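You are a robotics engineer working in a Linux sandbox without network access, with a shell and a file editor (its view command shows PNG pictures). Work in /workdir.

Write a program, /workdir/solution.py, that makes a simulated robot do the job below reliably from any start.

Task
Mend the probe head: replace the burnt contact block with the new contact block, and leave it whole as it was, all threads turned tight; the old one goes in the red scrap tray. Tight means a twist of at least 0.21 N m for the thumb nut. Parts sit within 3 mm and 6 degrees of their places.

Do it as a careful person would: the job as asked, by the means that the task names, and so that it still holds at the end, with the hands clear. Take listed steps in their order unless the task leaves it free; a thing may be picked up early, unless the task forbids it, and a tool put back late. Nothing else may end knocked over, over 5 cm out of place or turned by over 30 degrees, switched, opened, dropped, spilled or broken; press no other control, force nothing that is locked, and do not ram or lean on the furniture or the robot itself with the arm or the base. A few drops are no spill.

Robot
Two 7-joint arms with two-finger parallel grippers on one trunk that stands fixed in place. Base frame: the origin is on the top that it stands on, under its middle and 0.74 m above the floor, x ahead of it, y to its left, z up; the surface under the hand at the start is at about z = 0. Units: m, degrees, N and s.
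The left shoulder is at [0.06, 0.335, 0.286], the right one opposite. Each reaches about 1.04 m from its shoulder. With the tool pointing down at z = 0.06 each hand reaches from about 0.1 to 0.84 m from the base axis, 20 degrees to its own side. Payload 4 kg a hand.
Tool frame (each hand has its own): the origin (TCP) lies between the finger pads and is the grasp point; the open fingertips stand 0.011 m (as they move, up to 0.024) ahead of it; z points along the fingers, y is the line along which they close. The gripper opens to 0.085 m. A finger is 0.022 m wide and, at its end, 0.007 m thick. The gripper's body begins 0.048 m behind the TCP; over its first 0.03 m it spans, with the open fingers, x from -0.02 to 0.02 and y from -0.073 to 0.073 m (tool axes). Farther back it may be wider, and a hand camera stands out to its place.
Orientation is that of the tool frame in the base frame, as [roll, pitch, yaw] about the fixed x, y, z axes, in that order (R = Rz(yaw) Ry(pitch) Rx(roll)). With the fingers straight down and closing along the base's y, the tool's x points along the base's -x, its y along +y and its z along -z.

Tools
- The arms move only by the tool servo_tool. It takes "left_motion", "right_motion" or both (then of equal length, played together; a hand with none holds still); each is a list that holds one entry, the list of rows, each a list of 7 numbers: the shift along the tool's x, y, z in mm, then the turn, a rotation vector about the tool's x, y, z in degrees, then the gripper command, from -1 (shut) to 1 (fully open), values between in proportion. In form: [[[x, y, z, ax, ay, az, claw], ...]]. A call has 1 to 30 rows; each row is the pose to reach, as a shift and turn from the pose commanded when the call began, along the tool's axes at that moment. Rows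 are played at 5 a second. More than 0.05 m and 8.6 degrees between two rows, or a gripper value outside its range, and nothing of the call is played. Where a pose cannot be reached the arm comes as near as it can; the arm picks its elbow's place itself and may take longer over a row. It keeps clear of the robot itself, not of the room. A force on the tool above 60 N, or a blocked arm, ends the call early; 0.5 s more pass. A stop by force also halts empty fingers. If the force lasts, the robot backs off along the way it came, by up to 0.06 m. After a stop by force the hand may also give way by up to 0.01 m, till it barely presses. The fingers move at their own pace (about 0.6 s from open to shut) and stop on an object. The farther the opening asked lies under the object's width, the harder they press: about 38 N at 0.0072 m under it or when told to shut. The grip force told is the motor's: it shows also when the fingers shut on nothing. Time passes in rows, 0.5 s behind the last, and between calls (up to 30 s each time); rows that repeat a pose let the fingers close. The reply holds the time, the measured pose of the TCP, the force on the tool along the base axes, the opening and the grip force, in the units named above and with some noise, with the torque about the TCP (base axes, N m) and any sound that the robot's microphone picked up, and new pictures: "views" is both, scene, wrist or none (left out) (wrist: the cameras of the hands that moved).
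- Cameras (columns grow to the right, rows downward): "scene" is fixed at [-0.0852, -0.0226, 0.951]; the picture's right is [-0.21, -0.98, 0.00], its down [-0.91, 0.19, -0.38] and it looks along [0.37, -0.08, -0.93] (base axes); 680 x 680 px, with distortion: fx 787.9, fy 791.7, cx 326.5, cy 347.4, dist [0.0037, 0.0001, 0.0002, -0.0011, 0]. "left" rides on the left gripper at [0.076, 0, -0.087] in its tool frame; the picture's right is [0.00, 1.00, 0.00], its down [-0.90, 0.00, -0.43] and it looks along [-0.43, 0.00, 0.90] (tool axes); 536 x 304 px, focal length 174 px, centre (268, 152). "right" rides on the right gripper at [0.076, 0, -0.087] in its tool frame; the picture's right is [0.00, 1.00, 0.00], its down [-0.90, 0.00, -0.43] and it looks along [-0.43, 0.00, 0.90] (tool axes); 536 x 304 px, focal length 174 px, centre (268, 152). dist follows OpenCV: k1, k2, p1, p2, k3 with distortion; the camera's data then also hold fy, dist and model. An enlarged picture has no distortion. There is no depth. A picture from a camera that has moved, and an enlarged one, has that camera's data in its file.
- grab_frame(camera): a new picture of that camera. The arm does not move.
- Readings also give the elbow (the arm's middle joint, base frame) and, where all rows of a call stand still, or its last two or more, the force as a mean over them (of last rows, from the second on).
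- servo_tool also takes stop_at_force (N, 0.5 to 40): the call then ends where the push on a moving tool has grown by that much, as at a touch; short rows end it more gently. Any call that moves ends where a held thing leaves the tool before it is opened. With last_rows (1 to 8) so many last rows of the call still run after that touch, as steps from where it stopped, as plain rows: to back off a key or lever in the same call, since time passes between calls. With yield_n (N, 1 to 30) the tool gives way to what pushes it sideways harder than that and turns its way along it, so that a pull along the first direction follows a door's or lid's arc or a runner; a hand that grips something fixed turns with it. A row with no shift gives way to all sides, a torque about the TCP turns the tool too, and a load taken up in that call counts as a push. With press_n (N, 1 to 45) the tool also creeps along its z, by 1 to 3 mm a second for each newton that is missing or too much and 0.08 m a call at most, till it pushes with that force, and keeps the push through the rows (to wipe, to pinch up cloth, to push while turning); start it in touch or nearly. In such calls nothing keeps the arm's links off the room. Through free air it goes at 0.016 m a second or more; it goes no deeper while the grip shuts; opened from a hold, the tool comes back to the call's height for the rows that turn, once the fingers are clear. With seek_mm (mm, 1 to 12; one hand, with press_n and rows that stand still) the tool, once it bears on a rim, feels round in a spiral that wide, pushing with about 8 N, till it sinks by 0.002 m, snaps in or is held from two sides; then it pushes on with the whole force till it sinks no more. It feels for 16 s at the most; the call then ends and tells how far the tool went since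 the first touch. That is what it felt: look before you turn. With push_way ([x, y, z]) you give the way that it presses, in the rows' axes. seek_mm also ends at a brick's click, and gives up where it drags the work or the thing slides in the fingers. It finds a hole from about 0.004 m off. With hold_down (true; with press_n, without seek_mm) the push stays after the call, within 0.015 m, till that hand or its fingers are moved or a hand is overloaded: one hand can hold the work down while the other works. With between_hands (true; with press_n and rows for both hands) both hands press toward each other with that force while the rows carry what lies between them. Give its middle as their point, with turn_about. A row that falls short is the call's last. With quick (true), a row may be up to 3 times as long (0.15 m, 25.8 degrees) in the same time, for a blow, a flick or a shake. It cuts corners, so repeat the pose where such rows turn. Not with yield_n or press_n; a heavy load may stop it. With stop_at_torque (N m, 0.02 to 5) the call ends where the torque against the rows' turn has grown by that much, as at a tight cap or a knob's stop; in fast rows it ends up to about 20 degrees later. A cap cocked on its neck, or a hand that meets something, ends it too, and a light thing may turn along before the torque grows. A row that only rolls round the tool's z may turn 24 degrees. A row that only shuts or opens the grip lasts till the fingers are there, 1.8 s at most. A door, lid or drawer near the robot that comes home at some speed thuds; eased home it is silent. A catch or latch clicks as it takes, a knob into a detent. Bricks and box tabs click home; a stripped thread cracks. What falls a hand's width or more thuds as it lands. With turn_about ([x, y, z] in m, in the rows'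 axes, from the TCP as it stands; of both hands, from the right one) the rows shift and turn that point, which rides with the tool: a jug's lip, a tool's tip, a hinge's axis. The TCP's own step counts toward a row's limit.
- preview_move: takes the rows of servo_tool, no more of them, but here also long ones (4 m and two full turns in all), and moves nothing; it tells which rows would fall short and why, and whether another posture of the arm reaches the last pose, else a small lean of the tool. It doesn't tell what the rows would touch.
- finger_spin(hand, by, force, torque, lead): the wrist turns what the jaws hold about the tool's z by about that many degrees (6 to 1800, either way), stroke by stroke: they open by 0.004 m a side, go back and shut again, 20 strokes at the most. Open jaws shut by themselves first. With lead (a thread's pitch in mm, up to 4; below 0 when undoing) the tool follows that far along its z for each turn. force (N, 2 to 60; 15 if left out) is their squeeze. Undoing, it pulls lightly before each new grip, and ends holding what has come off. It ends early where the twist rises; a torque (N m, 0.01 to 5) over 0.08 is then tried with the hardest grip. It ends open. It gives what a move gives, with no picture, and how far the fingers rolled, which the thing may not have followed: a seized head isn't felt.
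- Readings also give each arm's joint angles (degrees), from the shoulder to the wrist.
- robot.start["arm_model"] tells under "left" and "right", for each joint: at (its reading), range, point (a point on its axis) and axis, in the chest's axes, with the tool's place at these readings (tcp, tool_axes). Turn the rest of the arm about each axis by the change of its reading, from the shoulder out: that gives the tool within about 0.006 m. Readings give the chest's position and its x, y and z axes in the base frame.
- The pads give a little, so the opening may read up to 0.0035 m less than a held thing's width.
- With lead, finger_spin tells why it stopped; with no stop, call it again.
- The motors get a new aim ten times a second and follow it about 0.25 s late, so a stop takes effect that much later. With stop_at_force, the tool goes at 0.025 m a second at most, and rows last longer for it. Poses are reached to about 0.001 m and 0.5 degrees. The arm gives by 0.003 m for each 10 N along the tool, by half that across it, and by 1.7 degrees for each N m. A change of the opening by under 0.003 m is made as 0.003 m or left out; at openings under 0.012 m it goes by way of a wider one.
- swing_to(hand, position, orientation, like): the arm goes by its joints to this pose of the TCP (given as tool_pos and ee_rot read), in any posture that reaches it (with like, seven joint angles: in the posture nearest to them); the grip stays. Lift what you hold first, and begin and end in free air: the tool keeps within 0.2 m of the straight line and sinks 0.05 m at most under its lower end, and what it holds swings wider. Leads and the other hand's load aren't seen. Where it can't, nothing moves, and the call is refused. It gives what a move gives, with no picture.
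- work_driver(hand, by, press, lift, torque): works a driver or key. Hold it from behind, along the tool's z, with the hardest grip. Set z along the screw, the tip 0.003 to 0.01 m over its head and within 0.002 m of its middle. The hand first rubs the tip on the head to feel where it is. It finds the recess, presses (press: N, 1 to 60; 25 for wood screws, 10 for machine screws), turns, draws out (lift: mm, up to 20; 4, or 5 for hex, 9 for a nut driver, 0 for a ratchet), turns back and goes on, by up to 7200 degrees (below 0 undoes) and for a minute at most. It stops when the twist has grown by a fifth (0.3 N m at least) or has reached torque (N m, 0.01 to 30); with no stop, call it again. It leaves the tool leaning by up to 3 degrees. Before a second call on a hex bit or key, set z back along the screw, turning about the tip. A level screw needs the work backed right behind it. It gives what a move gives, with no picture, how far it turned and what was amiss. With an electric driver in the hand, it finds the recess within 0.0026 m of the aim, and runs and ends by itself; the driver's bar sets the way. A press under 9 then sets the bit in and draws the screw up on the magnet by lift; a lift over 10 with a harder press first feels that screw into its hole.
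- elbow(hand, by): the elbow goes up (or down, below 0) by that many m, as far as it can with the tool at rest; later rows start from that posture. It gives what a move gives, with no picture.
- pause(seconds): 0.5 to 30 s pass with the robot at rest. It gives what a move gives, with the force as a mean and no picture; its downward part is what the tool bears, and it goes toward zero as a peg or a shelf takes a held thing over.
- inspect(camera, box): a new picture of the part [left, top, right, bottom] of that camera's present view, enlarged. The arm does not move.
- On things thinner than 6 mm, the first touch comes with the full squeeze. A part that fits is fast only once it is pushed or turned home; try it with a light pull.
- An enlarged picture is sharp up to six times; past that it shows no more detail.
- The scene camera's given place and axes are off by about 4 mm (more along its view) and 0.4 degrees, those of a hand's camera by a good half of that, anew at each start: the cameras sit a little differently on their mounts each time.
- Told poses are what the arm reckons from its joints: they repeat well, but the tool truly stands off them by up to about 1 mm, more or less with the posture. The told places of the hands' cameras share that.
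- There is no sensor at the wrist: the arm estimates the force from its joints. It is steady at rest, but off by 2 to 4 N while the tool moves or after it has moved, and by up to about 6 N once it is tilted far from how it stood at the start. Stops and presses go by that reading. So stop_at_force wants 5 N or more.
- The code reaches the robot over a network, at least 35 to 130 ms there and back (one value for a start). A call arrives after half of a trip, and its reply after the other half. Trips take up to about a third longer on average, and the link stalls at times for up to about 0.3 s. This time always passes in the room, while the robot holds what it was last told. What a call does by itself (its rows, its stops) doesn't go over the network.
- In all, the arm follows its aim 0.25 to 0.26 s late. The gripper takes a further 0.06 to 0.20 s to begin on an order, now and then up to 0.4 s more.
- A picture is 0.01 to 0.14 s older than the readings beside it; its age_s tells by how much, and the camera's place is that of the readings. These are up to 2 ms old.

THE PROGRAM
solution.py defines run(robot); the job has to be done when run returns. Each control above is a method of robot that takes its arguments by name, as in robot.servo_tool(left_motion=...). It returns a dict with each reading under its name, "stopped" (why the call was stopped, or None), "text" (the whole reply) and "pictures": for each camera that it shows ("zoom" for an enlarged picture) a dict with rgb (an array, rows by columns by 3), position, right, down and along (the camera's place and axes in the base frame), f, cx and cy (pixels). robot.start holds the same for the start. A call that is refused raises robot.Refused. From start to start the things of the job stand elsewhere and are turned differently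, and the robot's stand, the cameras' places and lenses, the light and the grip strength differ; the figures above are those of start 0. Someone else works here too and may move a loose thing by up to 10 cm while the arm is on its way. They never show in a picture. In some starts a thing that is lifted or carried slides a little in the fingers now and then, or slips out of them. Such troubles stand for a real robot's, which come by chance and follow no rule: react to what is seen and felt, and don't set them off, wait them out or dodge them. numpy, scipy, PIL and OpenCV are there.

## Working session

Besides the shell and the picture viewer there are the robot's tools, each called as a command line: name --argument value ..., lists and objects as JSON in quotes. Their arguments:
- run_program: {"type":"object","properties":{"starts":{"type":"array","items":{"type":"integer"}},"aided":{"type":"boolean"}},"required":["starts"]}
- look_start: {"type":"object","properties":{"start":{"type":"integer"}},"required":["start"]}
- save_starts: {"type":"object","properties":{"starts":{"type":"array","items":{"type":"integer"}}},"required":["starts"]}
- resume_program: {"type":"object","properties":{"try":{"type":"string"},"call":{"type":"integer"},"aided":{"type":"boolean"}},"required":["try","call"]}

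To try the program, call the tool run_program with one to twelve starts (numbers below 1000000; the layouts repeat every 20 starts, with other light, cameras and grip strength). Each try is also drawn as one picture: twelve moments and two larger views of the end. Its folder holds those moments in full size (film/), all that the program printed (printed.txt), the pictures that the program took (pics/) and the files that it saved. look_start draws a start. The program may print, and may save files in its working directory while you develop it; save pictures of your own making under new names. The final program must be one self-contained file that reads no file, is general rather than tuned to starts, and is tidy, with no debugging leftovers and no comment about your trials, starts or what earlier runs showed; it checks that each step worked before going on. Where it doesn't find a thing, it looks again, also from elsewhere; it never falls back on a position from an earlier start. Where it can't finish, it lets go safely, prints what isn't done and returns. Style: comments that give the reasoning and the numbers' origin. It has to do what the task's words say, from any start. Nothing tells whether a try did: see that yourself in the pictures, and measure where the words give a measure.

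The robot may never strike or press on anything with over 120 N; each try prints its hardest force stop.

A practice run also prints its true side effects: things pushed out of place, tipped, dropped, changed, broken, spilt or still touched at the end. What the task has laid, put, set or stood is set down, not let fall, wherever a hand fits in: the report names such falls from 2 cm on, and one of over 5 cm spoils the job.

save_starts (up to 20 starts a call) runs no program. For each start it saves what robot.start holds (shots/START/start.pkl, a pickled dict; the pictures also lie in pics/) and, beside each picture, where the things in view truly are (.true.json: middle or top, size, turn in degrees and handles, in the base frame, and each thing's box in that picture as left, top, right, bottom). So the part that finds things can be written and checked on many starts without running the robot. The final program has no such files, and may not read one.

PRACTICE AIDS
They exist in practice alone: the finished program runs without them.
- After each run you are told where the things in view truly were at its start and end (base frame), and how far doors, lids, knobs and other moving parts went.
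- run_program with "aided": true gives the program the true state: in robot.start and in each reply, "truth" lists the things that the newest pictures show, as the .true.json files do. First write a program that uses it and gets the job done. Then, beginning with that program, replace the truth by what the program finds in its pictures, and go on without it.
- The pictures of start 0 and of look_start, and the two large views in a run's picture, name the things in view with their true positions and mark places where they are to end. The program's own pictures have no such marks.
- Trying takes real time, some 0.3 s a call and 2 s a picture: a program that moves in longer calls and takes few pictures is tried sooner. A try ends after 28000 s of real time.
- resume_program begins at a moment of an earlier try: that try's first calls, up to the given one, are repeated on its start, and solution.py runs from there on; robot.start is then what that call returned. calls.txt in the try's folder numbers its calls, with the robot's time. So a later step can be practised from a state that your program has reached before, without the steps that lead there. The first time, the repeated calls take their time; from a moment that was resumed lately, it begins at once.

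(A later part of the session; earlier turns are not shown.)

```bash
cd /workdir; python3 - <<'E'
import pickle,numpy as np,cv2,json
from scipy.spatial.transform import Rotation as Rot
ims=[]
def proj(v,P):
    d=np.array(P)-v['position']; z=d@v['along']; return int(round(v['cx']+v['f']*(d@v['right'])/z)),int(round(v['cy']+v.get('fy',v['f'])*(d@v['down'])/z))
for s in [0]+list(range(2,20)):
    d=pickle.load(open(f'shots/{s}/start.pkl','rb'))
    o=[]
    for h in ('left','right'):
        v=d['pictures'][h]; R=np.array(d['arm_model'][h]['tool_axes']).T
        o.append(np.round(R.T@(v['position']-d[h+'_tool_pos'])*1000,1).tolist()+[v['f'],v['rgb'].shape[:2]])
        if s<14 and h=='right': ims.append(cv2.resize(v['rgb'][160:304,140:400],None,fx=1.5,fy=1.5))
    v=d['pictures']['scene']
    print(s,o,v.get('dist'),v.get('model'),np.round(d['arm_model']['left']['point'][0],3),np.round(d['arm_model']['right']['point'][0],3))
ims=ims[:12]
cv2.imwrite('/tmp/a.png',np.vstack([np.hstack(ims[i:i+4]) for i in (0,4,8)])[...,::-1])
E
sed -n 240,255p runs/013_start3/calls.txt
```

```text
0 [[75.4, 0.2, -88.2, 174.1, (304, 536)], [75.6, -0.1, -86.6, 174.1, (304, 536)]] [ 0.0037  0.0001  0.0002 -0.0011  0.    ] radial [ 0.06   0.33  -0.128] [ 0.06  -0.33  -0.128]
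2 [[75.3, -0.1, -87.8, 174.1, (304, 536)], [75.3, 0.2, -86.3, 174.1, (304, 536)]] [ 0.0037  0.0001  0.0002 -0.0011  0.    ] radial [ 0.06   0.33  -0.128] [ 0.06  -0.33  -0.128]
3 [[75.3, -0.4, -87.9, 174.1, (304, 536)], [75.5, 0.1, -86.3, 174.1, (304, 536)]] [ 0.0037  0.0001  0.0002 -0.0011  0.    ] radial [ 0.06   0.33  -0.128] [ 0.06  -0.33  -0.128]
4 [[75.2, 0.1, -88.2, 174.1, (304, 536)], [75.3, 0.4, -86.4, 174.1, (304, 536)]] [ 0.0037  0.0001  0.0002 -0.0011  0.    ] radial [ 0.06   0.33  -0.128] [ 0.06  -0.33  -0.128]
5 [[75.4, -0.4, -87.8, 174.1, (304, 536)], [75.0, 0.2, -86.4, 174.1, (304, 536)]] [ 0.0037  0.0001  0.0002 -0.0011  0.    ] radial [ 0.06   0.33  -0.128] [ 0.06  -0.33  -0.128]
6 [[75.2, -0.1, -88.0, 174.1, (304, 536)], [75.4, -0.1, -86.4, 174.1, (304, 536)]] [ 0.0037  0.0001  0.0002 -0.0011  0.    ] radial [ 0.06   0.33  -0.128] [ 0.06  -0.33  -0.128]
7 [[75.4, -0.3, -87.8, 174.1, (304, 536)], [75.4, -0.0, -86.5, 174.1, (304, 536)]] [ 0.0037  0.0001  0.0002 -0.0011  0.    ] radial [ 0.06   0.33  -0.128] [ 0.06  -0.33  -0.128]
8 [[75.5, -0.6, -87.7, 174.1, (304, 536)], [75.3, 0.2, -86.4, 174.1, (304, 536)]] [ 0.0037  0.0001  0.0002 -0.0011  0.    ] radial [ 0.06   0.33  -0.128] [ 0.06  -0.33  -0.128]
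9 [[75.3, -0.1, -87.7, 174.1, (304, 536)], [75.3, 0.1, -86.4, 174.1, (304, 536)]] [ 0.0037  0.0001  0.0002 -0.0011  0.    ] radial [ 0.06   0.33  -0.128] [ 0.06  -0.33  -0.128]
10 [[75.2, -0.2, -87.7, 174.1, (304, 536)], [75.4, -0.1, -86.5, 174.1, (304, 536)]] [ 0.0037  0.0001  0.0002 -0.0011  0.    ] radial [ 0.06   0.33  -0.128] [ 0.06  -0.33  -0.128]
11 [[75.0, -0.3, -88.0, 174.1, (304, 536)], [75.6, -0.1, -86.5, 174.1, (304, 536)]] [ 0.0037  0.0001  0.0002 -0.0011  0.    ] radial [ 0.06   0.33  -0.128] [ 0.06  -0.33  -0.128]
12 [[75.3, -0.2, -87.9, 174.1, (304, 536)], [75.3, 0.4, -86.5, 174.1, (304, 536)]] [ 0.0037  0.0001  0.0002 -0.0011  0.    ] radial [ 0.06   0.33  -0.128] [ 0.06  -0.33  -0.128]
13 [[75.0, -0.1, -87.9, 174.1, (304, 536)], [75.5, 0.2, -86.5, 174.1, (304, 536)]] [ 0.0037  0.0001  0.0002 -0.0011  0.    ] radial [ 0.06   0.33  -0.128] [ 0.06  -0.33  -0.128]
14 [[75.3, -0.1, -87.9, 174.1, (304, 536)], [75.3, 0.0, -86.7, 174.1, (304, 536)]] [ 0.0037  0.0001  0.0002 -0.0011  0.    ] radial [ 0.06   0.33  -0.128] [ 0.06  -0.33  -0.128]
15 [[75.3, -0.0, -87.8, 174.1, (304, 536)], [75.3, 0.2, -86.8, 174.1, (304, 536)]] [ 0.0037  0.0001  0.0002 -0.0011  0.    ] radial [ 0.06   0.33  -0.128] [ 0.06  -0.33  -0.128]
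16 [[75.2, -0.3, -88.2, 174.1, (304, 536)], [75.5, 0.1, -86.6, 174.1, (304, 536)]] [ 0.0037  0.0001  0.0002 -0.0011  0.    ] radial [ 0.06   0.33  -0.128] [ 0.06  -0.33  -0.128]
17 [[75.6, -0.3, -88.0, 174.1, (304, 536)], [75.6, 0.1, -86.5, 174.1, (304, 536)]] [ 0.0037  0.0001  0.0002 -0.0011  0.    ] radial [ 0.06   0.33  -0.128] [ 0.06  -0.33  -0.128]
18 [[75.1, -0.2, -88.1, 174.1, (304, 536)], [75.5, 0.4, -86.4, 174.1, (304, 536)]] [ 0.0037  0.0001  0.0002 -0.0011  0.    ] radial [ 0.06   0.33  -0.128] [ 0.06  -0.33  -0.128]
19 [[75.4, -0.4, -87.7, 174.1, (304, 536)], [75.5, 0.2, -86.3, 174.1, (304, 536)]] [ 0.0037  0.0001  0.0002 -0.0011  0.    ] radial [ 0.06   0.33  -0.128] [ 0.06  -0.33  -0.128]
240 968.7 s servo_tool
241 969.5 s servo_tool
242 971.0 s servo_tool
243 1013.6 s finger_spin
244 1013.7 s inspect
245 1014.9 s servo_tool
246 1017.6 s servo_tool
247 1019.0 s servo_tool
248 1042.1 s finger_spin
249 1042.2 s inspect
250 1043.4 s servo_tool
251 1046.2 s servo_tool
252 1048.4 s servo_tool
253 1050.4 s finger_spin
254 1050.5 s inspect
255 1051.5 s servo_tool
```

View /tmp/a.png

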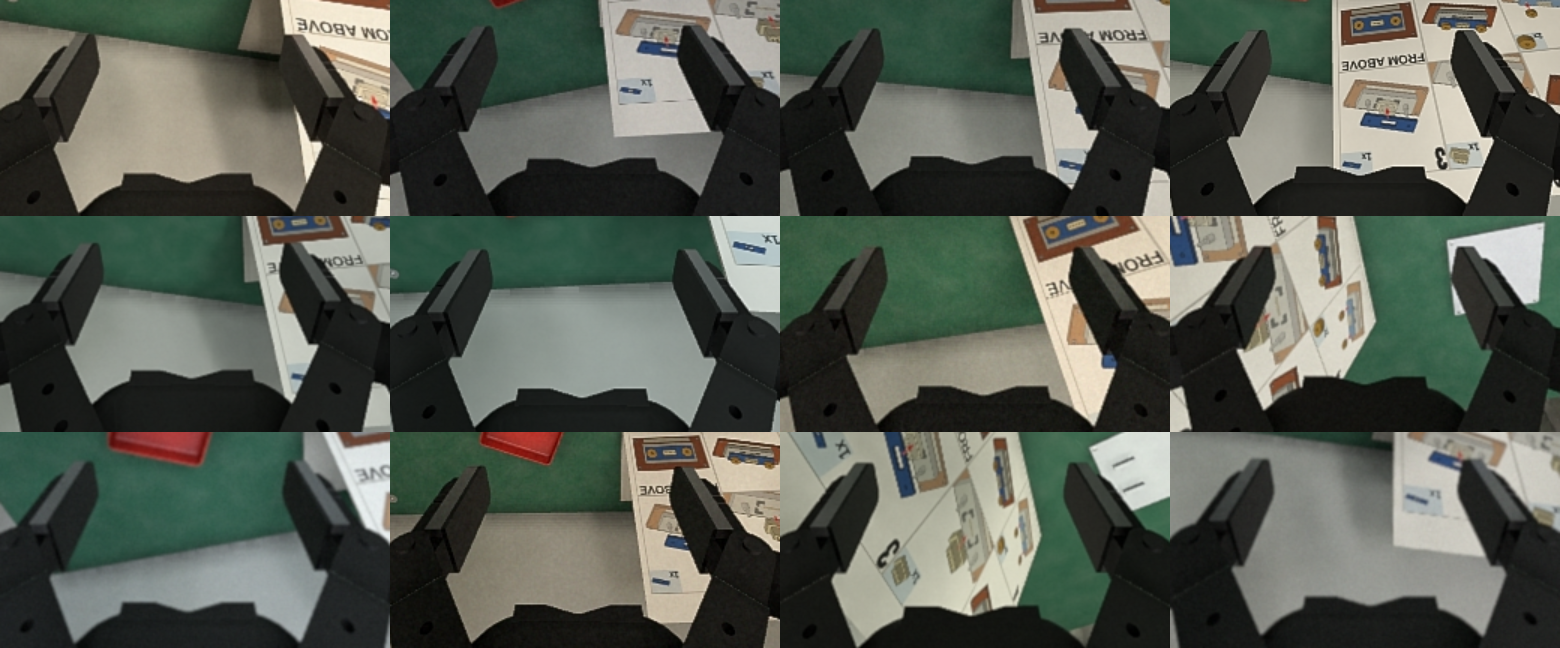

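```bash
cd /workdir/dev; cat > lib1.py <<'E'
import numpy as np, pickle, time
from scipy.spatial.transform import Rotation as Rot
def wrap(a,period=360.0): return (a+period/2)%period-period/2
def rot(v): return Rot.from_rotvec(np.asarray(v,float),degrees=True).as_matrix()
def down(yaw,tilt=0): return rot([0,0,yaw])@np.diag([1.,-1,-1])@rot([0,tilt,0])
def split(R):
    ax=np.cross([0,0,-1.],R[:,2]); s=np.linalg.norm(ax)
    lean=ax/s*np.degrees(np.arctan2(s,-R[2,2])) if s>1e-9 else np.zeros(3)
    x=(rot(-lean)@R)[:,0]
    return lean,np.degrees(np.arctan2(x[1],x[0]))
DATA=[]
def keep(tag,a,r):
    DATA.append(dict(tag=tag,side=a.side,p=a.p,R=a.R,gap=a.gap,pics=r['pictures'],truth=r.get('truth')))
    return r
def dump(): pickle.dump(DATA,open('data.pkl','wb'))
def ex(L): return [l for l in L['text'].split('\n') if not l.startswith(('left','right','chest','clock'))]
def truth(r,name): return [t for t in r['truth'] if t['name']==name and 'centre' in t]
def tt(r,name): return [t['centre']+[t['yaw'],t['tilt']] for t in truth(r,name)]
class Arm:
    def __init__(s,robot,side):
        s.r=robot;s.side=side;s.claw=1;s.take(robot.start); s.sh=np.array([0.06,0.33 if side=='left' else -0.33])
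        s.claw=-1 if robot.start[side+'_finger_force']>5 else min(1,s.gap/0.085*2-1)
    def take(s,r):
        s.last=r
        s.p=np.array(r[s.side+'_tool_pos']);s.R=Rot.from_euler('xyz',r[s.side+'_ee_rot'],degrees=True).as_matrix()
        s.f=np.array(r[s.side+'_contact_force']);s.gap=r[s.side+'_finger_gap'];s.q=r[s.side+'_joint angles']; s.m=r[s.side+'_moment']
        return r
    def show(s,tag=''):
        r=s.last
        print(tag,'t',r['clock'],'p',s.p,'rot',r[s.side+'_ee_rot'],'f',s.f,'mz',s.m[2],'gap',s.gap,r[s.side+'_finger_force'],'q3,7',s.q[2],s.q[6],[e[:70] for e in ex(r)])
    def rows(s,rows,**k):
        return s.take(s.r.servo_tool(**{s.side+'_motion':[[list(map(float,x)) for x in rows]]},**k))
    def az(s,p): return np.degrees(np.arctan2(p[1]-s.sh[1],p[0]-s.sh[0]))
    def rel(s):
        q7=s.q[6]*(-1 if s.side=='left' else 1)
        return q7+wrap(split(s.R)[1]-s.az(s.p)-q7)
    def move(s,p,R=None,gap=None,step=0.03,hold=1,**k):
        if gap is not None: s.claw=float(np.clip(gap/0.085*2-1,-1,1))
        R=s.R if R is None else R; p=np.array(p,float)
        l0,_=split(s.R); l1,y1=split(R); r0=s.rel(); r1=wrap(y1-s.az(p)); a0=s.az(s.p)
        dy=r1-r0+wrap(s.az(p)-a0)
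        n=max(1,int(np.ceil(max(np.linalg.norm(p-s.p)/step,(abs(dy)+np.linalg.norm(l1-l0))/8))))
        poses=[(s.p+(p-s.p)*t,rot(l0+(l1-l0)*t)@down(a0+r0+dy*t)) for t in np.arange(1,n+1)/n]
        poses+=[poses[-1]]*hold
        p0,R0=s.p,s.R
        while poses:
            ch,poses=poses[:22],poses[22:]
            r=s.rows([[*(R0.T@(q-p0)*1000),*Rot.from_matrix(R0.T@Q).as_rotvec(degrees=True),s.claw] for q,Q in ch],**k)
            if r['stopped']: break
            p0,R0=ch[-1]
        return r
    def grip(s,gap,n=1):
        s.claw=float(np.clip(gap/0.085*2-1,-1,1))
        return s.rows([[0,0,0,0,0,0,s.claw]]*n)
    def zoom(s,P,half=45,tag=None):
        c=s.p+s.R@np.array([0.076,0,-0.087]);d=s.R.T@(np.array(P)-c)
        z=d@[-0.43,0,0.903];u=268+174*d[1]/z;v=152+174*(d@[-0.903,0,-0.43])/z
        h=half*304/536; u=np.clip(u,half,536-half); v=np.clip(v,h,304-h)
        r=s.r.inspect(camera=s.side,box=[int(u-half),int(v-h),int(u+half),int(v+h)])
        return keep(tag,s,r) if tag else r
    def frame(s,tag): return keep(tag,s,s.r.grab_frame(camera=s.side))
E
cat > e10.py <<'E'
def run(robot):
    a=Arm(robot,'right'); t0=time.time()
    n=np.array([0.3651,0.181,0.05]); n2=np.array([0.3535,0.0852,0.05])
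    for rnd in range(2):
      for i,N in enumerate((n,n2)):
        a.move([a.p[0],a.p[1],0.10],gap=0.04); a.move([N[0],N[1],0.10],down(140),gap=0.04)
        y=tt(a.zoom(N,90),'thumb nut'); y=min(y,key=lambda t:abs(t[1]-N[1]))[3]
        a.move([N[0],N[1],0.068],down(140+wrap(y+15-140,30)),step=0.01)
        a.grip(0); a.show('grip')
        out=[]
        for k in range(18):
            a.rows([[0,0,0,0,0,5,-1]]+[[0,0,0,0,0,10,-1]]*2)
            r=a.zoom(N,130)
            out.append((round(split(a.R)[1]),[t[3] for t in tt(r,'thumb nut')],a.m[2],round(a.gap*1e4),*ex(a.last)))
        print(out); print(tt(r,'thumb nut'),tt(r,'clamp plate'))
        a.grip(0.04)
    print('real',time.time()-t0)
E
cat lib1.py e10.py > ../solution.py
```

```text
(no output)
```

resume_program --try "013_start3" --call 248 --aided true

```text
start 3: the program ran to its end; ended at 762 s after 172 calls; force stops 2, the hardest at 61 N; side effects: none; picture: runs/014_start3/film.png
truly, at the start (base frame, m): new contact block middle [0.224, 0.091, 0.017], turned -147.0 degrees; clamp plate middle [0.359, 0.133, 0.039], turned -97.0 degrees; thumb nut middle [0.365, 0.181, 0.05], turned -97.0 degrees; thumb nut middle [0.353, 0.085, 0.05], turned -97.0 degrees; burnt contact block middle [0.359, 0.133, 0.04], turned -97.0 degrees; red scrap tray top [0.435, -0.176, 0.004], turned -120.0 degrees; leaflet middle [0.588, 0.197, 0.133], turned -88.0 degrees; red scrap tray middle [0.435, -0.176, 0.015], turned -120.0 degrees
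truly, at the end (base frame, m): new contact block middle [0.224, 0.091, 0.017], turned -147.0 degrees; clamp plate middle [0.234, -0.043, 0.003], turned -97.0 degrees; thumb nut middle [0.44, 0.072, 0.008], turned 92.0 degrees; thumb nut middle [0.448, 0.121, 0.008], turned 17.0 degrees; burnt contact block middle [0.384, -0.009, 0.017], turned -53.0 degrees; red scrap tray top [0.435, -0.176, 0.004], turned -120.0 degrees; red scrap tray middle [0.435, -0.176, 0.015], turned -120.0 degrees; leaflet middle [0.694, 0.184, 0.133], turned -92.0 degrees
1 N'), (82, [92.0, 17.0], 0.11, 56, 'stops so far: 3, the hardest at 61 N'), (72, [92.0, 17.0], -0.05, 56, 'stops so far: 3, the hardest at 61 N'), (62, [92.0, 17.0], 0.13, 56, 'stops so far: 3, the hardest at 61 N'), (52, [92.0, 17.0], 0.21, 56, 'stops so far: 3, the hardest at 61 N'), (42, [92.0, 17.0], 0.03, 56, 'stops so far: 3, the hardest at 61 N'), (32, [92.0, 17.0], 0.24, 56, 'stops so far: 3, the hardest at 61 N'), (22, [92.0, 17.0], 0.24, 56, 'stops so far: 3, the hardest at 61 N'), (12, [92.0, 17.0], 0.11, 56, 'stops so far: 3, the hardest at 61 N'), (2, [92.0, 17.0], 0.17, 56, 'stops so far: 3, the hardest at 61 N'), (-8, [92.0, 17.0], 0.27, 56, 'stops so far: 3, the hardest at 61 N'), (-18, [92.0, 17.0], 0.08, 56, 'stops so far: 3, the hardest at 61 N'), (-28, [92.0, 17.0], 0.32, 56, 'stops so far: 3, the hardest at 61 N')]
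[[0.44, 0.072, 0.008, 92.0, 0], [0.448, 0.121, 0.008, 17.0, 0]] [[0.234, -0.043, 0.003, -97.0, 0]]
grip t 737.7 p [0.3537 0.0854 0.0679] rot [-180.0, 0.0, 137.0] f [-2.8  0.7  0.1] mz 0.02 gap 0.0056 37.0 q3,7 34.9 108.4 ['stops so far: 3, the hardest at 61 N']
[(127, [92.0, 17.0], 0.25, 52, 'stops so far: 3, the hardest at 61 N'), (117, [92.0, 17.0], 0.24, 56, 'stops so far: 3, the hardest at 61 N'), (107, [92.0, 17.0], 0.0, 56, 'stops so far: 3, the hardest at 61 N'), (97, [92.0, 17.0], 0.14, 52, 'stops so far: 3, the hardest at 61 N'), (87, [92.0, 17.0], 0.23, 56, 'stops so far: 3, the hardest at 61 N'), (77, [92.0, 17.0], 0.12, 56, 'stops so far: 3, the hardest at 61 N'), (67, [92.0, 17.0], -0.01, 52, 'stops so far: 3, the hardest at 61 N'), (57, [92.0, 17.0], 0.01, 56, 'stops so far: 3, the hardest at 61 N'), (47, [92.0, 17.0], -0.01, 56, 'stops so far: 3, the hardest at 61 N'), (37, [92.0, 17.0], 0.11, 52, 'stops so far: 3, the hardest at 61 N'), (27, [92.0, 17.0], 0.29, 56, 'stops so far: 3, the hardest at 61 N'), (17, [92.0, 17.0], 0.14, 56, 'stops so far: 3, the hardest at 61 N'), (7, [92.0, 17.0], -0.06, 52, 'stops so far: 3, the hardest at 61 N'), (-3, [92.0, 17.0], 0.09, 56, 'stops so far: 3, the hardest at 61 N'), (-13, [92.0, 17.0], 0.2, 56, 'stops so far: 3, the hardest at 61 N'), (-23, [92.0, 17.0], 0.15, 52, 'stops so far: 3, the hardest at 61 N'), (-33, [92.0, 17.0], 0.16, 56, 'stops so far: 3, the hardest at 61 N'), (-43, [92.0, 17.0], 0.16, 56, 'stops so far: 3, the hardest at 61 N')]
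[[0.44, 0.072, 0.008, 92.0, 0], [0.448, 0.121, 0.008, 17.0, 0]] [[0.234, -0.043, 0.003, -97.0, 0]]
real 86.6704204082489
```

```bash
cd /workdir; cat $(ls -d runs/* | tail -1)/printed.txt | sed 's/\.0\b//g' | head -6
```

```text
grip t 634.8 p [0.3649 0.181  0.0682] rot [-179.7, 0, 151.9] f [-1.3 -1.5  1.1] mz 0.2 gap 0.0056 36.6 q3,7 35.5 113.7 ['stops so far: 3, the hardest at 61 N']
[(142, [92, 17], 0.11, 56, 'stops so far: 3, the hardest at 61 N'), (132, [92, 17], 0.05, 56, 'stops so far: 3, the hardest at 61 N'), (122, [92, 17], 0.09, 56, 'stops so far: 3, the hardest at 61 N'), (112, [92, 17], 0.03, 56, 'stops so far: 3, the hardest at 61 N'), (102, [92, 17], 0.25, 56, 'stops so far: 3, the hardest at 61 N'), (92, [92, 17], 0.15, 56, 'stops so far: 3, the hardest at 61 N'), (82, [92, 17], 0.2, 56, 'stops so far: 3, the hardest at 61 N'), (72, [92, 17], 0.04, 56, 'stops so far: 3, the hardest at 61 N'), (62, [92, 17], 0.16, 56, 'stops so far: 3, the hardest at 61 N'), (52, [92, 17], 0.33, 56, 'stops so far: 3, the hardest at 61 N'), (42, [92, 17], 0.07, 56, 'stops so far: 3, the hardest at 61 N'), (32, [92, 17], 0.18, 56, 'stops so far: 3, the hardest at 61 N'), (22, [92, 17], 0.19, 56, 'stops so far: 3, the hardest at 61 N'), (12, [92, 17], 0.15, 56, 'stops so far: 3, the hardest at 61 N'), (2, [92, 17], 0.23, 56, 'stops so far: 3, the hardest at 61 N'), (-8, [92, 17], 0.03, 56, 'stops so far: 3, the hardest at 61 N'), (-18, [92, 17], 0.19, 56, 'stops so far: 3, the hardest at 61 N'), (-28, [92, 17], 0.21, 56, 'stops so far: 3, the hardest at 61 N')]
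[[0.44, 0.072, 0.008, 92, 0], [0.448, 0.121, 0.008, 17, 0]] [[0.234, -0.043, 0.003, -97, 0]]
grip t 669 p [0.3537 0.0854 0.0676] rot [-179.8, 0, 137] f [-2.  -0.4  0.7] mz -0.08 gap 0.0056 36.3 q3,7 37.2 109.8 ['stops so far: 3, the hardest at 61 N']
[(127, [92, 17], 0.21, 52, 'stops so far: 3, the hardest at 61 N'), (117, [92, 17], 0.26, 56, 'stops so far: 3, the hardest at 61 N'), (107, [92, 17], 0.12, 56, 'stops so far: 3, the hardest at 61 N'), (97, [92, 17], 0.13, 52, 'stops so far: 3, the hardest at 61 N'), (87, [92, 17], 0.19, 56, 'stops so far: 3, the hardest at 61 N'), (77, [92, 17], 0.02, 56, 'stops so far: 3, the hardest at 61 N'), (67, [92, 17], 0.12, 52, 'stops so far: 3, the hardest at 61 N'), (57, [92, 17], -0.04, 56, 'stops so far: 3, the hardest at 61 N'), (47, [92, 17], 0.1, 56, 'stops so far: 3, the hardest at 61 N'), (37, [92, 17], 0.21, 52, 'stops so far: 3, the hardest at 61 N'), (27, [92, 17], 0.16, 56, 'stops so far: 3, the hardest at 61 N'), (17, [92, 17], 0.07, 56, 'stops so far: 3, the hardest at 61 N'), (7, [92, 17], 0.1, 52, 'stops so far: 3, the hardest at 61 N'), (-3, [92, 17], 0.15, 56, 'stops so far: 3, the hardest at 61 N'), (-13, [92, 17], -0.04, 56, 'stops so far: 3, the hardest at 61 N'), (-23, [92, 17], 0.1, 52, 'stops so far: 3, the hardest at 61 N'), (-33, [92, 17], 0.09, 56, 'stops so far: 3, the hardest at 61 N'), (-43, [92, 17], 0.3, 56, 'stops so far: 3, the hardest at 61 N')]
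[[0.44, 0.072, 0.008, 92, 0], [0.448, 0.121, 0.008, 17, 0]] [[0.234, -0.043, 0.003, -97, 0]]
```

```bash
cd /workdir/dev; cat > e11.py <<'E'
def run(robot):
    try: job(robot)
    finally: dump()
def job(robot):
    T=robot.start; t0=time.time()
    pl=truth(T,'clamp plate')[0]; c=np.array(pl['centre']); yaw=pl['yaw']
    u=rot([0,0,yaw])[:,0]; v=rot([0,0,yaw])[:,1]
    arms=[Arm(robot,'left'),Arm(robot,'right')]
    B=tt(T,'new contact block')[0]; TR=tt(T,'red scrap tray')[0]
    a,b=sorted(arms,key=lambda a:max(abs(np.linalg.norm(np.array(P[:2])-a.sh)-0.48) for P in (c+u*.05,c-u*.05,B,TR)))
    keep('start',a,T)
    for x in arms: x.move([x.p[0],x.p[1],0.38])
    az=50*np.sign(b.sh[1]); b.move([*(b.sh+0.3*rot([0,0,az])[:2,0]),0.42],down(az))
    keep('scene',a,robot.grab_frame(camera='scene'))
    def Y(P,y,per): z=a.az(P); return z+wrap(y-z,per)
    a.move([c[0],c[1],0.38],down(a.az(c))); a.frame('high')
    for rel in (-90,0,90):
        a.move([c[0],c[1],0.13],down(a.az(c)+rel),hold=2); a.zoom(c,100,'cal'); a.frame('calwide')
    # approach test
    N=[c-u*0.048,c+u*0.048]
    for n in N:
        R=down(Y(n,yaw,90)); tgt=np.array([n[0],n[1],0.09]); a.move(tgt+[0,0,0.02],R,gap=0.04); a.move(tgt,R,step=0.005); o=[]
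        for k in range(4):
            e=a.R.T@(tgt-a.p)*1000; w=Rot.from_matrix(a.R.T@R).as_rotvec(degrees=True); o.append(np.round([*e,w[2]],1).tolist())
            a.rows([[e[0],e[1],e[2]-z,*w,a.claw] for z in (6,6,3,0,0)])
        print('approach',o)
    def nut(n): return min(tt(a.zoom(n,130),'thumb nut'),key=lambda t:np.hypot(t[0]-n[0],t[1]-n[1]))
    def curve(n,steps,d):
        a.move([a.p[0],a.p[1],0.10],gap=0.04); a.move([n[0],n[1],0.10],down(a.az(n)+np.sign(d)*70))
        y=a.az(n)+np.sign(d)*70; t=nut(n); y+=wrap(t[3]+15-y,30)
        a.move([n[0],n[1],0.068],down(y),step=0.01); a.grip(0); out=[]; F=a.last[a.side+'_finger_force']
        for k in range(steps):
            a.rows([[0,0,0,0,0,d/2,-1]]+[[0,0,0,0,0,d,-1]]*2); L=a.last
            out.append('%d/%d/%.2f/%d%s'%(wrap(split(a.R)[1]-y),wrap(nut(n)[3]-t[3]),a.m[2],round(a.gap*1e4),ex(L) or ''))
        print('curve',F,t[3],' '.join(out)); a.grip(0.04); a.zoom(n,45,'nut_open')
    curve(N[0],15,10); curve(N[1],6,-10)
    def carry(name,near,zg,yoff,per,w,dest,dyaw,dz,held=False):
        for k in range(4):
            if not held:
                a.move([a.p[0],a.p[1],0.12],gap=0.085); a.move([near[0],near[1],0.12],down(a.az(near)))
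                ts=tt(a.frame(name+' wide'),name) or tt(robot.grab_frame(camera='scene'),name)
                t=min([t for t in ts if name!='thumb nut' or t[2]<0.045],key=lambda t:np.hypot(t[0]-near[0],t[1]-near[1])); P=np.array(t[:3]); print(name,t)
                a.zoom(P,75 if w>0.035 else 45,name+' look')
                if t[4]>10: return False
                R=down(Y(P,t[3]+yoff,per))
                a.move([P[0],P[1],P[2]+0.07],R,gap=w+0.02); a.zoom(P,130 if w>0.035 else 45,name+' hover')
                a.move([P[0],P[1],P[2]+zg],R,step=0.01); a.zoom(P,130 if w>0.035 else 60,name+' at'); a.grip(0); a.zoom(P,130 if w>0.035 else 60,name+' gripped')
            held=False; R=down(Y(dest,dyaw,per)); ok=True
            for p,RR,st in (([a.p[0],a.p[1],0.105],None,0.01),([dest[0],dest[1],0.105],R,0.03),([dest[0],dest[1],dest[2]+zg+dz],R,0.01)):
                a.move(p,RR,step=st)
                if a.last['stopped'] or a.gap<w-0.004: a.show('LOST'); near=a.p.copy(); ok=False; break
            if not ok: continue
            H=a.p-[0,0,zg]; a.frame(name+' held wide'); a.zoom(H,130,name+' held mid'); r=a.zoom(H,55,name+' held')
            t=min(tt(r,name),key=lambda t:np.linalg.norm(t[:3]-H)); print('held',name,np.round((t[:3]-H)*1000,1),t[3:])
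            e=np.array(t[:3])-H; e=e*(abs(e)>0.0012)
            a.move([dest[0]-e[0],dest[1]-e[1],a.p[2]],R,step=0.005)
            a.move([dest[0]-e[0],dest[1]-e[1],dest[2]+zg-0.005],R,step=0.002,stop_at_force=6); a.zoom(dest,130 if w>0.035 else 55,name+' down'); return True
    def release(name,P,w):
        a.grip(w+0.014); a.move([a.p[0],a.p[1],0.12],step=0.02); print('put',tt(a.zoom(P,100,name+' put'),name))
    spots=sorted([c+u*i-v*j for i,j in ((-.05,.085),(0,.085),(.05,.085),(-.05,-.075),(0,-.075),(.05,-.075))],key=lambda P:-min(np.linalg.norm(P[:2]-B[:2]),np.linalg.norm(P[:2])-0.1,np.linalg.norm(P[:2]-a.sh)-0.2))
    park=[]
    for n in N:
        a.move([a.p[0],a.p[1],0.10],gap=0.04); a.move([n[0],n[1],0.10],down(a.az(n)-120)); t=nut(n)
        y=a.az(n)-120; y+=wrap(t[3]+15-y,30)
        for k in range(14):
            z=0.068+k*0.00067
            a.move([n[0],n[1],z],down(y),step=0.01); 
            if k%3==0: a.zoom(n,45,'nut_open')
            a.grip(0); z0=a.p[2]
            a.rows([[0,0,-.67*i/20,0,0,-12*i,-1] for i in range(1,21)]+[[0,0,-.67-d,0,0,-240,-1] for d in (1.5,3,3)])
            print('  stroke',k,round((a.p[2]-z0)*1000,1),a.f,a.gap,a.q[2],a.q[6],ex(a.last) or '')
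            if a.p[2]-z0>0.0027 and a.f[2]>-4: break
            a.rows([[0,0,3,0,0,0,-1]]); a.grip(0.038)
        P=[s for s in spots if all(np.linalg.norm(s[:2]-q[:2])>0.045 for q in park)][0]*[1,1,0]+[0,0,0.008]; park.append(P)
        if not carry('thumb nut',n,0.018,15,30,0.027,P,yaw,180,0.012,True): return
        release('thumb nut',P,0.027)
    a.move([c[0],c[1],0.13],down(a.az(c)),gap=0.085); a.zoom(c,100,'nonuts')
    PP=(c+u*0.224-v*0.015)*[1,1,0]+[0,0,0.009]
    if not carry('clamp plate',c,0.02,0,180,0.04,PP,yaw,180,0.012): return
    release('clamp plate',PP,0.04)
    if not carry('burnt contact block',c,0.0225,0,180,0.016,[TR[0],TR[1],0.021],TR[3]+90,180,0.015): return
    release('burnt contact block',TR[:3],0.016); a.frame('tray')
    for rel in (-90,0,90):
        a.move([c[0],c[1],0.10],down(a.az(c)+rel),gap=0.085,hold=2); a.zoom(c,120,'bare'); a.zoom(c-[0,0,.015],45,'bare0'); a.zoom(N[0],45,'bare1'); a.zoom(N[1],45,'bare2')
    if not carry('new contact block',B,0.0225,0,180,0.016,c+[0,0,0.002],yaw,180,0.012): return
    release('new contact block',c,0.016)
    if not carry('clamp plate',PP,0.02,0,180,0.04,c,yaw,180,0.026): return
    release('clamp plate',c,0.04)
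    for n,P in zip(N,park):
        if not carry('thumb nut',P,0.018,15,30,0.027,[n[0],n[1],0.056],a.az(n)+120,360,0.012): return
        y=split(a.R)[1]; z0=a.p[2]; print('on stud',nut(n),z0)
        for k in range(8):
            a.rows([[0,0,.67*i/20,0,0,12*i,-1] for i in range(1,21)]); a.grip(0.038)
            a.move([n[0],n[1],z0-0.00067*(k+1)],down(y)); 
            if k<7: a.grip(0)
        print('run down',nut(n))
    for rnd in range(4):
        for n in N: curve(n,6,30)  if 0 else curve(n,8,20)
    a.move([a.p[0],a.p[1],0.13]); a.move([c[0],c[1],0.13],down(a.az(c)),gap=0.085); a.zoom(c,100,'final')
    print('real',time.time()-t0)
E
cat lib1.py e11.py > ../solution.py
```

```text
(no output)
```

run_program --starts '[0,5,10]' --aided true

```text
start 0: the program crashed; ended at 238 s after 147 calls; force stops 0; side effects: probe nut0 is still touched; picture: runs/015_start0/film.png
truly, at the start (base frame, m): new contact block middle [0.157, -0.273, 0.017], turned -51.0 degrees; clamp plate middle [0.29, 0.033, 0.039], turned -101.0 degrees; thumb nut middle [0.299, 0.081, 0.05], turned -101.0 degrees; thumb nut middle [0.281, -0.014, 0.05], turned -101.0 degrees; burnt contact block middle [0.29, 0.033, 0.04], turned -101.0 degrees; red scrap tray top [0.341, -0.28, 0.004], turned -93.0 degrees; red scrap tray middle [0.341, -0.28, 0.015], turned -93.0 degrees; leaflet middle [0.596, -0.071, 0.133], turned -99.0 degrees
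truly, at the end (base frame, m): new contact block middle [0.157, -0.273, 0.017], turned -51.0 degrees; clamp plate middle [0.291, 0.033, 0.039], turned -100.0 degrees; thumb nut middle [0.299, 0.08, 0.059], turned 50.0 degrees; thumb nut middle [0.281, -0.014, 0.05], turned -40.0 degrees; burnt contact block middle [0.291, 0.033, 0.04], turned -100.0 degrees; red scrap tray top [0.341, -0.28, 0.004], turned -93.0 degrees; leaflet middle [0.596, -0.071, 0.133], turned -99.0 degrees; red scrap tray middle [0.341, -0.28, 0.015], turned -93.0 degrees
approach [[-0.1, -0.4, 0.1, 0.2], [-0.1, 0.0, 0.4, -0.2], [0.1, -0.1, -0.4, 0.1], [0.1, 0.2, 0.4, 0.1]]
approach [[0.2, 0.3, -0.8, -0.2], [0.6, 0.2, 0.7, 0.3], [-0.3, -0.6, -0.0, -0.2], [-0.1, 0.6, 0.1, 0.3]]
curve 38.1 -101.0 -10/-9/0.26/281 -19/-19/0.39/281 -29/-29/0.17/281 -39/-33/0.08/276 -50/-33/-0.07/268 -59/-38/0.43/260 -69/-47/0.49/260 -79/-56/0.60/260 -89/-65/0.58/260 -99/-75/0.57/260 -109/-81/0.77/268 -119/-82/0.44/276 -129/-82/0.33/281 -140/-82/0.13/272 -149/-82/0.58/260
curve 37.6 -100.0 9/9/0.06/268 19/20/0.11/268 29/30/0.04/268 39/40/-0.05/268 49/50/0.01/268 59/60/-0.10/268
  stroke 0 0.6 [ 1.2  2.  -7.8] 0.026 23.7 -94.6 
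  stroke 1 0.6 [ 0.8 -0.7 -9.8] 0.0276 23.6 -95.1 
  stroke 2 0.7 [ 0.5 -0.1 -8.5] 0.0276 23.2 -95.0 
  stroke 3 0.8 [ 2.1  1.6 -7.4] 0.026 23.0 -95.7 
  stroke 4 0.7 [ 1.1 -1.1 -9.9] 0.0276 23.8 -94.7 
  stroke 5 0.4 [  0.8  -1.2 -10.2] 0.0276 23.7 -95.5 
  stroke 6 0.6 [ 1.6  3.5 -7.3] 0.026 23.3 -95.7 
  stroke 7 0.7 [ 1.  -0.5 -9.1] 0.0276 23.2 -96.0 
  stroke 8 0.8 [ 1.1 -0.1 -6.8] 0.0276 22.9 -96.4 
  stroke 9 3.2 [ 0.3  0.7 -0.4] 0.026 23.2 -97.3 
Traceback (most recent call last):
  File "solution.py", line 63, in run
    try: job(robot)
         ~~~^^^^^^^
  File "solution.py", line 136, in job
    if not carry('thumb nut',n,0.018,15,30,0.027,P,yaw,180,0.012,True): return
           ~~~~~^^^^^^^^^^^^^^^^^^^^^^^^^^^^^^^^^^^^^^^^^^^^^^^^^^^^^^
TypeError: job.<locals>.carry() takes from 9 to 10 positional arguments but 11 were given

start 5: the program crashed; ended at 243 s after 148 calls; force stops 0; side effects: probe nut0 is still touched; picture: runs/015_start5/film.png
truly, at the start (base frame, m): new contact block middle [0.219, -0.007, 0.017], turned 112.0 degrees; clamp plate middle [0.349, 0.056, 0.039], turned -100.0 degrees; thumb nut middle [0.357, 0.104, 0.05], turned -100.0 degrees; thumb nut middle [0.341, 0.009, 0.05], turned -100.0 degrees; burnt contact block middle [0.349, 0.056, 0.04], turned -100.0 degrees; red scrap tray top [0.44, -0.291, 0.004], turned -69.0 degrees; leaflet middle [0.591, 0.127, 0.133], turned -83.0 degrees; red scrap tray middle [0.44, -0.291, 0.015], turned -69.0 degrees
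truly, at the end (base frame, m): new contact block middle [0.219, -0.007, 0.017], turned 112.0 degrees; clamp plate middle [0.349, 0.056, 0.039], turned -99.0 degrees; thumb nut middle [0.358, 0.102, 0.059], turned 36.0 degrees; thumb nut middle [0.341, 0.009, 0.05], turned -40.0 degrees; burnt contact block middle [0.349, 0.056, 0.041], turned -99.0 degrees; red scrap tray top [0.44, -0.291, 0.004], turned -69.0 degrees; leaflet middle [0.591, 0.127, 0.133], turned -83.0 degrees; red scrap tray middle [0.44, -0.291, 0.015], turned -69.0 degrees
approach [[0.3, -0.3, -0.3, 0.2], [0.1, 0.1, 0.0, 0.2], [-0.1, 0.4, 0.2, -0.3], [-0.0, -0.1, -0.0, 0.2]]
approach [[0.1, 0.4, -1.1, -0.3], [-0.6, -0.5, 0.2, 0.2], [0.3, 0.8, -0.1, 0.2], [-0.2, -0.3, 0.4, -0.1]]
curve 47.9 -100.0 -9/-10/0.07/280 -19/-20/0.17/280 -29/-29/0.27/280 -40/-32/0.14/277 -50/-32/-0.07/263 -59/-37/0.20/255 -69/-47/0.28/260 -79/-56/0.32/260 -89/-65/0.28/260 -99/-74/0.46/260 -109/-83/0.69/263 -119/-84/0.42/277 -129/-84/0.31/280 -139/-84/0.04/272 -150/-84/-0.03/260
curve 47.3 -100.0 9/10/0.01/269 20/20/-0.03/269 29/30/-0.06/269 39/40/0.02/269 50/51/0.00/269 60/61/-0.04/269
  stroke 0 -0.3 [ 0.2  2.7 -6.1] 0.026 -51.2 69.5 
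  stroke 1 -0.4 [ 2.6  3.3 -6. ] 0.0272 -51.8 69.1 
  stroke 2 0.3 [ 0.   2.6 -5.2] 0.028 -51.4 69.8 
  stroke 3 0.0 [ 0.   4.1 -6.4] 0.0255 -52.4 69.5 
  stroke 4 0.1 [-0.9  4.2 -6.3] 0.0277 -52.6 68.9 
  stroke 5 -0.3 [ 0.7  5.  -7.4] 0.0277 -52.6 69.2 
  stroke 6 0.3 [ 1.2  3.5 -5.8] 0.026 -52.2 69.3 
  stroke 7 -0.4 [ 2.7  5.1 -6.6] 0.026 -52.8 69.3 
  stroke 8 -0.2 [ 5.1  3.7 -4.5] 0.0277 -53.5 68.9 
  stroke 9 2.8 [-0.6 -0.4 -1.5] 0.0277 -53.6 69.5 
Traceback (most recent call last):
  File "solution.py", line 63, in run
    try: job(robot)
         ~~~^^^^^^^
  File "solution.py", line 136, in job
    if not carry('thumb nut',n,0.018,15,30,0.027,P,yaw,180,0.012,True): return
           ~~~~~^^^^^^^^^^^^^^^^^^^^^^^^^^^^^^^^^^^^^^^^^^^^^^^^^^^^^^
TypeError: job.<locals>.carry() takes from 9 to 10 positional arguments but 11 were given

start 10: the program crashed; ended at 236 s after 147 calls; force stops 0; side effects: probe nut0 is still touched; picture: runs/015_start10/film.png
truly, at the start (base frame, m): new contact block middle [0.435, 0.235, 0.017], turned -145.0 degrees; clamp plate middle [0.308, 0.187, 0.039], turned -89.0 degrees; thumb nut middle [0.307, 0.235, 0.05], turned -89.0 degrees; thumb nut middle [0.309, 0.139, 0.05], turned -89.0 degrees; burnt contact block middle [0.308, 0.187, 0.04], turned -89.0 degrees; red scrap tray top [0.525, -0.1, 0.004], turned -111.0 degrees; leaflet middle [0.606, 0.301, 0.133], turned -87.0 degrees; red scrap tray middle [0.525, -0.1, 0.015], turned -111.0 degrees
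truly, at the end (base frame, m): new contact block middle [0.435, 0.235, 0.017], turned -145.0 degrees; clamp plate middle [0.308, 0.187, 0.039], turned -88.0 degrees; thumb nut middle [0.307, 0.235, 0.059], turned 61.0 degrees; thumb nut middle [0.309, 0.139, 0.05], turned -29.0 degrees; burnt contact block middle [0.308, 0.187, 0.04], turned -88.0 degrees; red scrap tray top [0.525, -0.1, 0.004], turned -111.0 degrees; leaflet middle [0.606, 0.301, 0.133], turned -87.0 degrees; red scrap tray middle [0.525, -0.1, 0.015], turned -111.0 degrees
approach [[0.5, -0.0, -0.5, 0.1], [-0.2, 0.6, 0.4, 0.1], [0.6, -0.4, -0.7, -0.4], [-0.8, 0.5, 0.3, 0.1]]
approach [[-0.2, -0.4, -0.4, 0.1], [-0.3, 0.2, 0.5, -0.4], [-0.1, 0.4, -0.8, 0.1], [0.1, -0.1, 0.4, 0.1]]
curve 46.7 -89.0 -9/-10/0.11/279 -19/-20/0.20/279 -29/-29/0.20/279 -39/-35/0.30/279 -49/-35/-0.11/269 -59/-37/0.11/258 -69/-46/0.30/258 -78/-56/0.37/258 -88/-65/0.34/258 -98/-74/0.43/258 -108/-82/0.65/265 -118/-82/0.32/275 -129/-83/0.14/279 -139/-83/-0.14/272 -149/-83/0.20/258
curve 47.2 -89.0 10/10/-0.03/269 19/20/0.01/269 29/30/-0.05/269 39/40/-0.04/269 50/51/-0.05/269 60/61/-0.05/269
  stroke 0 0.9 [ 1.6  2.1 -1.9] 0.0258 -11.0 101.9 
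  stroke 1 0.5 [ 0.1  0.6 -4.9] 0.0275 -11.9 101.2 
  stroke 2 0.6 [ 1.6  1.9 -7.4] 0.0275 -11.2 101.0 
  stroke 3 0.5 [ 0.8  1.3 -5.6] 0.0258 -10.8 101.7 
  stroke 4 0.6 [-0.7  2.  -4.4] 0.0275 -10.0 102.1 
  stroke 5 0.8 [ 0.7  1.3 -5.3] 0.0275 -10.7 101.7 
  stroke 6 0.6 [ 1.3  1.4 -6.7] 0.0258 -9.9 101.9 
  stroke 7 0.5 [ 0.1  2.  -7. ] 0.0275 -10.8 102.0 
  stroke 8 0.6 [ 1.7  1.9 -5.6] 0.0275 -8.7 102.9 
  stroke 9 3.4 [ 0.5 -0.2 -0.5] 0.0258 -10.0 102.1 
Traceback (most recent call last):
  File "solution.py", line 63, in run
    try: job(robot)
         ~~~^^^^^^^
  File "solution.py", line 136, in job
    if not carry('thumb nut',n,0.018,15,30,0.027,P,yaw,180,0.012,True): return
           ~~~~~^^^^^^^^^^^^^^^^^^^^^^^^^^^^^^^^^^^^^^^^^^^^^^^^^^^^^^
TypeError: job.<locals>.carry() takes from 9 to 10 positional arguments but 11 were given
```

```bash
cd /workdir; ls runs/*/data.pkl; cat $(ls -d runs/*_start0 | tail -1)/printed.txt | cut -c1-330
```

```text
runs/015_start0/data.pkl
runs/015_start10/data.pkl
runs/015_start5/data.pkl
approach [[-0.1, -0.4, 0.1, 0.2], [-0.1, 0.0, 0.4, -0.2], [0.1, -0.1, -0.4, 0.1], [0.1, 0.2, 0.4, 0.1]]
approach [[0.2, 0.3, -0.8, -0.2], [0.6, 0.2, 0.7, 0.3], [-0.3, -0.6, -0.0, -0.2], [-0.1, 0.6, 0.1, 0.3]]
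curve 38.1 -101.0 -10/-9/0.26/281 -19/-19/0.39/281 -29/-29/0.17/281 -39/-33/0.08/276 -50/-33/-0.07/268 -59/-38/0.43/260 -69/-47/0.49/260 -79/-56/0.60/260 -89/-65/0.58/260 -99/-75/0.57/260 -109/-81/0.77/268 -119/-82/0.44/276 -129/-82/0.33/281 -140/-82/0.13/272 -149/-82/0.58/260
curve 37.6 -100.0 9/9/0.06/268 19/20/0.11/268 29/30/0.04/268 39/40/-0.05/268 49/50/0.01/268 59/60/-0.10/268
  stroke 0 0.6 [ 1.2  2.  -7.8] 0.026 23.7 -94.6 
  stroke 1 0.6 [ 0.8 -0.7 -9.8] 0.0276 23.6 -95.1 
  stroke 2 0.7 [ 0.5 -0.1 -8.5] 0.0276 23.2 -95.0 
  stroke 3 0.8 [ 2.1  1.6 -7.4] 0.026 23.0 -95.7 
  stroke 4 0.7 [ 1.1 -1.1 -9.9] 0.0276 23.8 -94.7 
  stroke 5 0.4 [  0.8  -1.2 -10.2] 0.0276 23.7 -95.5 
  stroke 6 0.6 [ 1.6  3.5 -7.3] 0.026 23.3 -95.7 
  stroke 7 0.7 [ 1.  -0.5 -9.1] 0.0276 23.2 -96.0 
  stroke 8 0.8 [ 1.1 -0.1 -6.8] 0.0276 22.9 -96.4 
  stroke 9 3.2 [ 0.3  0.7 -0.4] 0.026 23.2 -97.3 
Traceback (most recent call last):
  File "solution.py", line 63, in run
    try: job(robot)
         ~~~^^^^^^^
  File "solution.py", line 136, in job
    if not carry('thumb nut',n,0.018,15,30,0.027,P,yaw,180,0.012,True): return
           ~~~~~^^^^^^^^^^^^^^^^^^^^^^^^^^^^^^^^^^^^^^^^^^^^^^^^^^^^^^
TypeError: job.<locals>.carry() takes from 9 to 10 positional arguments but 11 were given
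```

```bash
cd /workdir/dev; sed -i 's/def carry(name,near,zg,yoff,per,w,dest,dyaw,dz,held=False)/def carry(name,near,zg,yoff,per,w,dest,dyaw,dper,dz,held=False)/; s/R=down(Y(dest,dyaw,per))/R=down(Y(dest,dyaw,dper))/; s/    curve(N\[0\],15,10); curve(N\[1\],6,-10)/    pass/; s/wrap(t\[3\]+15-y,30)/wrap(t[3]-y,30)/g; s/0.018,15,30/0.018,0,30/g; /print(.  stroke/d; /print(.approach/d; s/for k in range(4):\n            e=a.R/for k in range(0):/; s/for rnd in range(4)/for rnd in range(3)/; s/curve(n,6,30)  if 0 else curve(n,8,20)/curve(n,14,15)/' e11.py; cat lib1.py e11.py > ../solution.py
```

```text
(no output)
```

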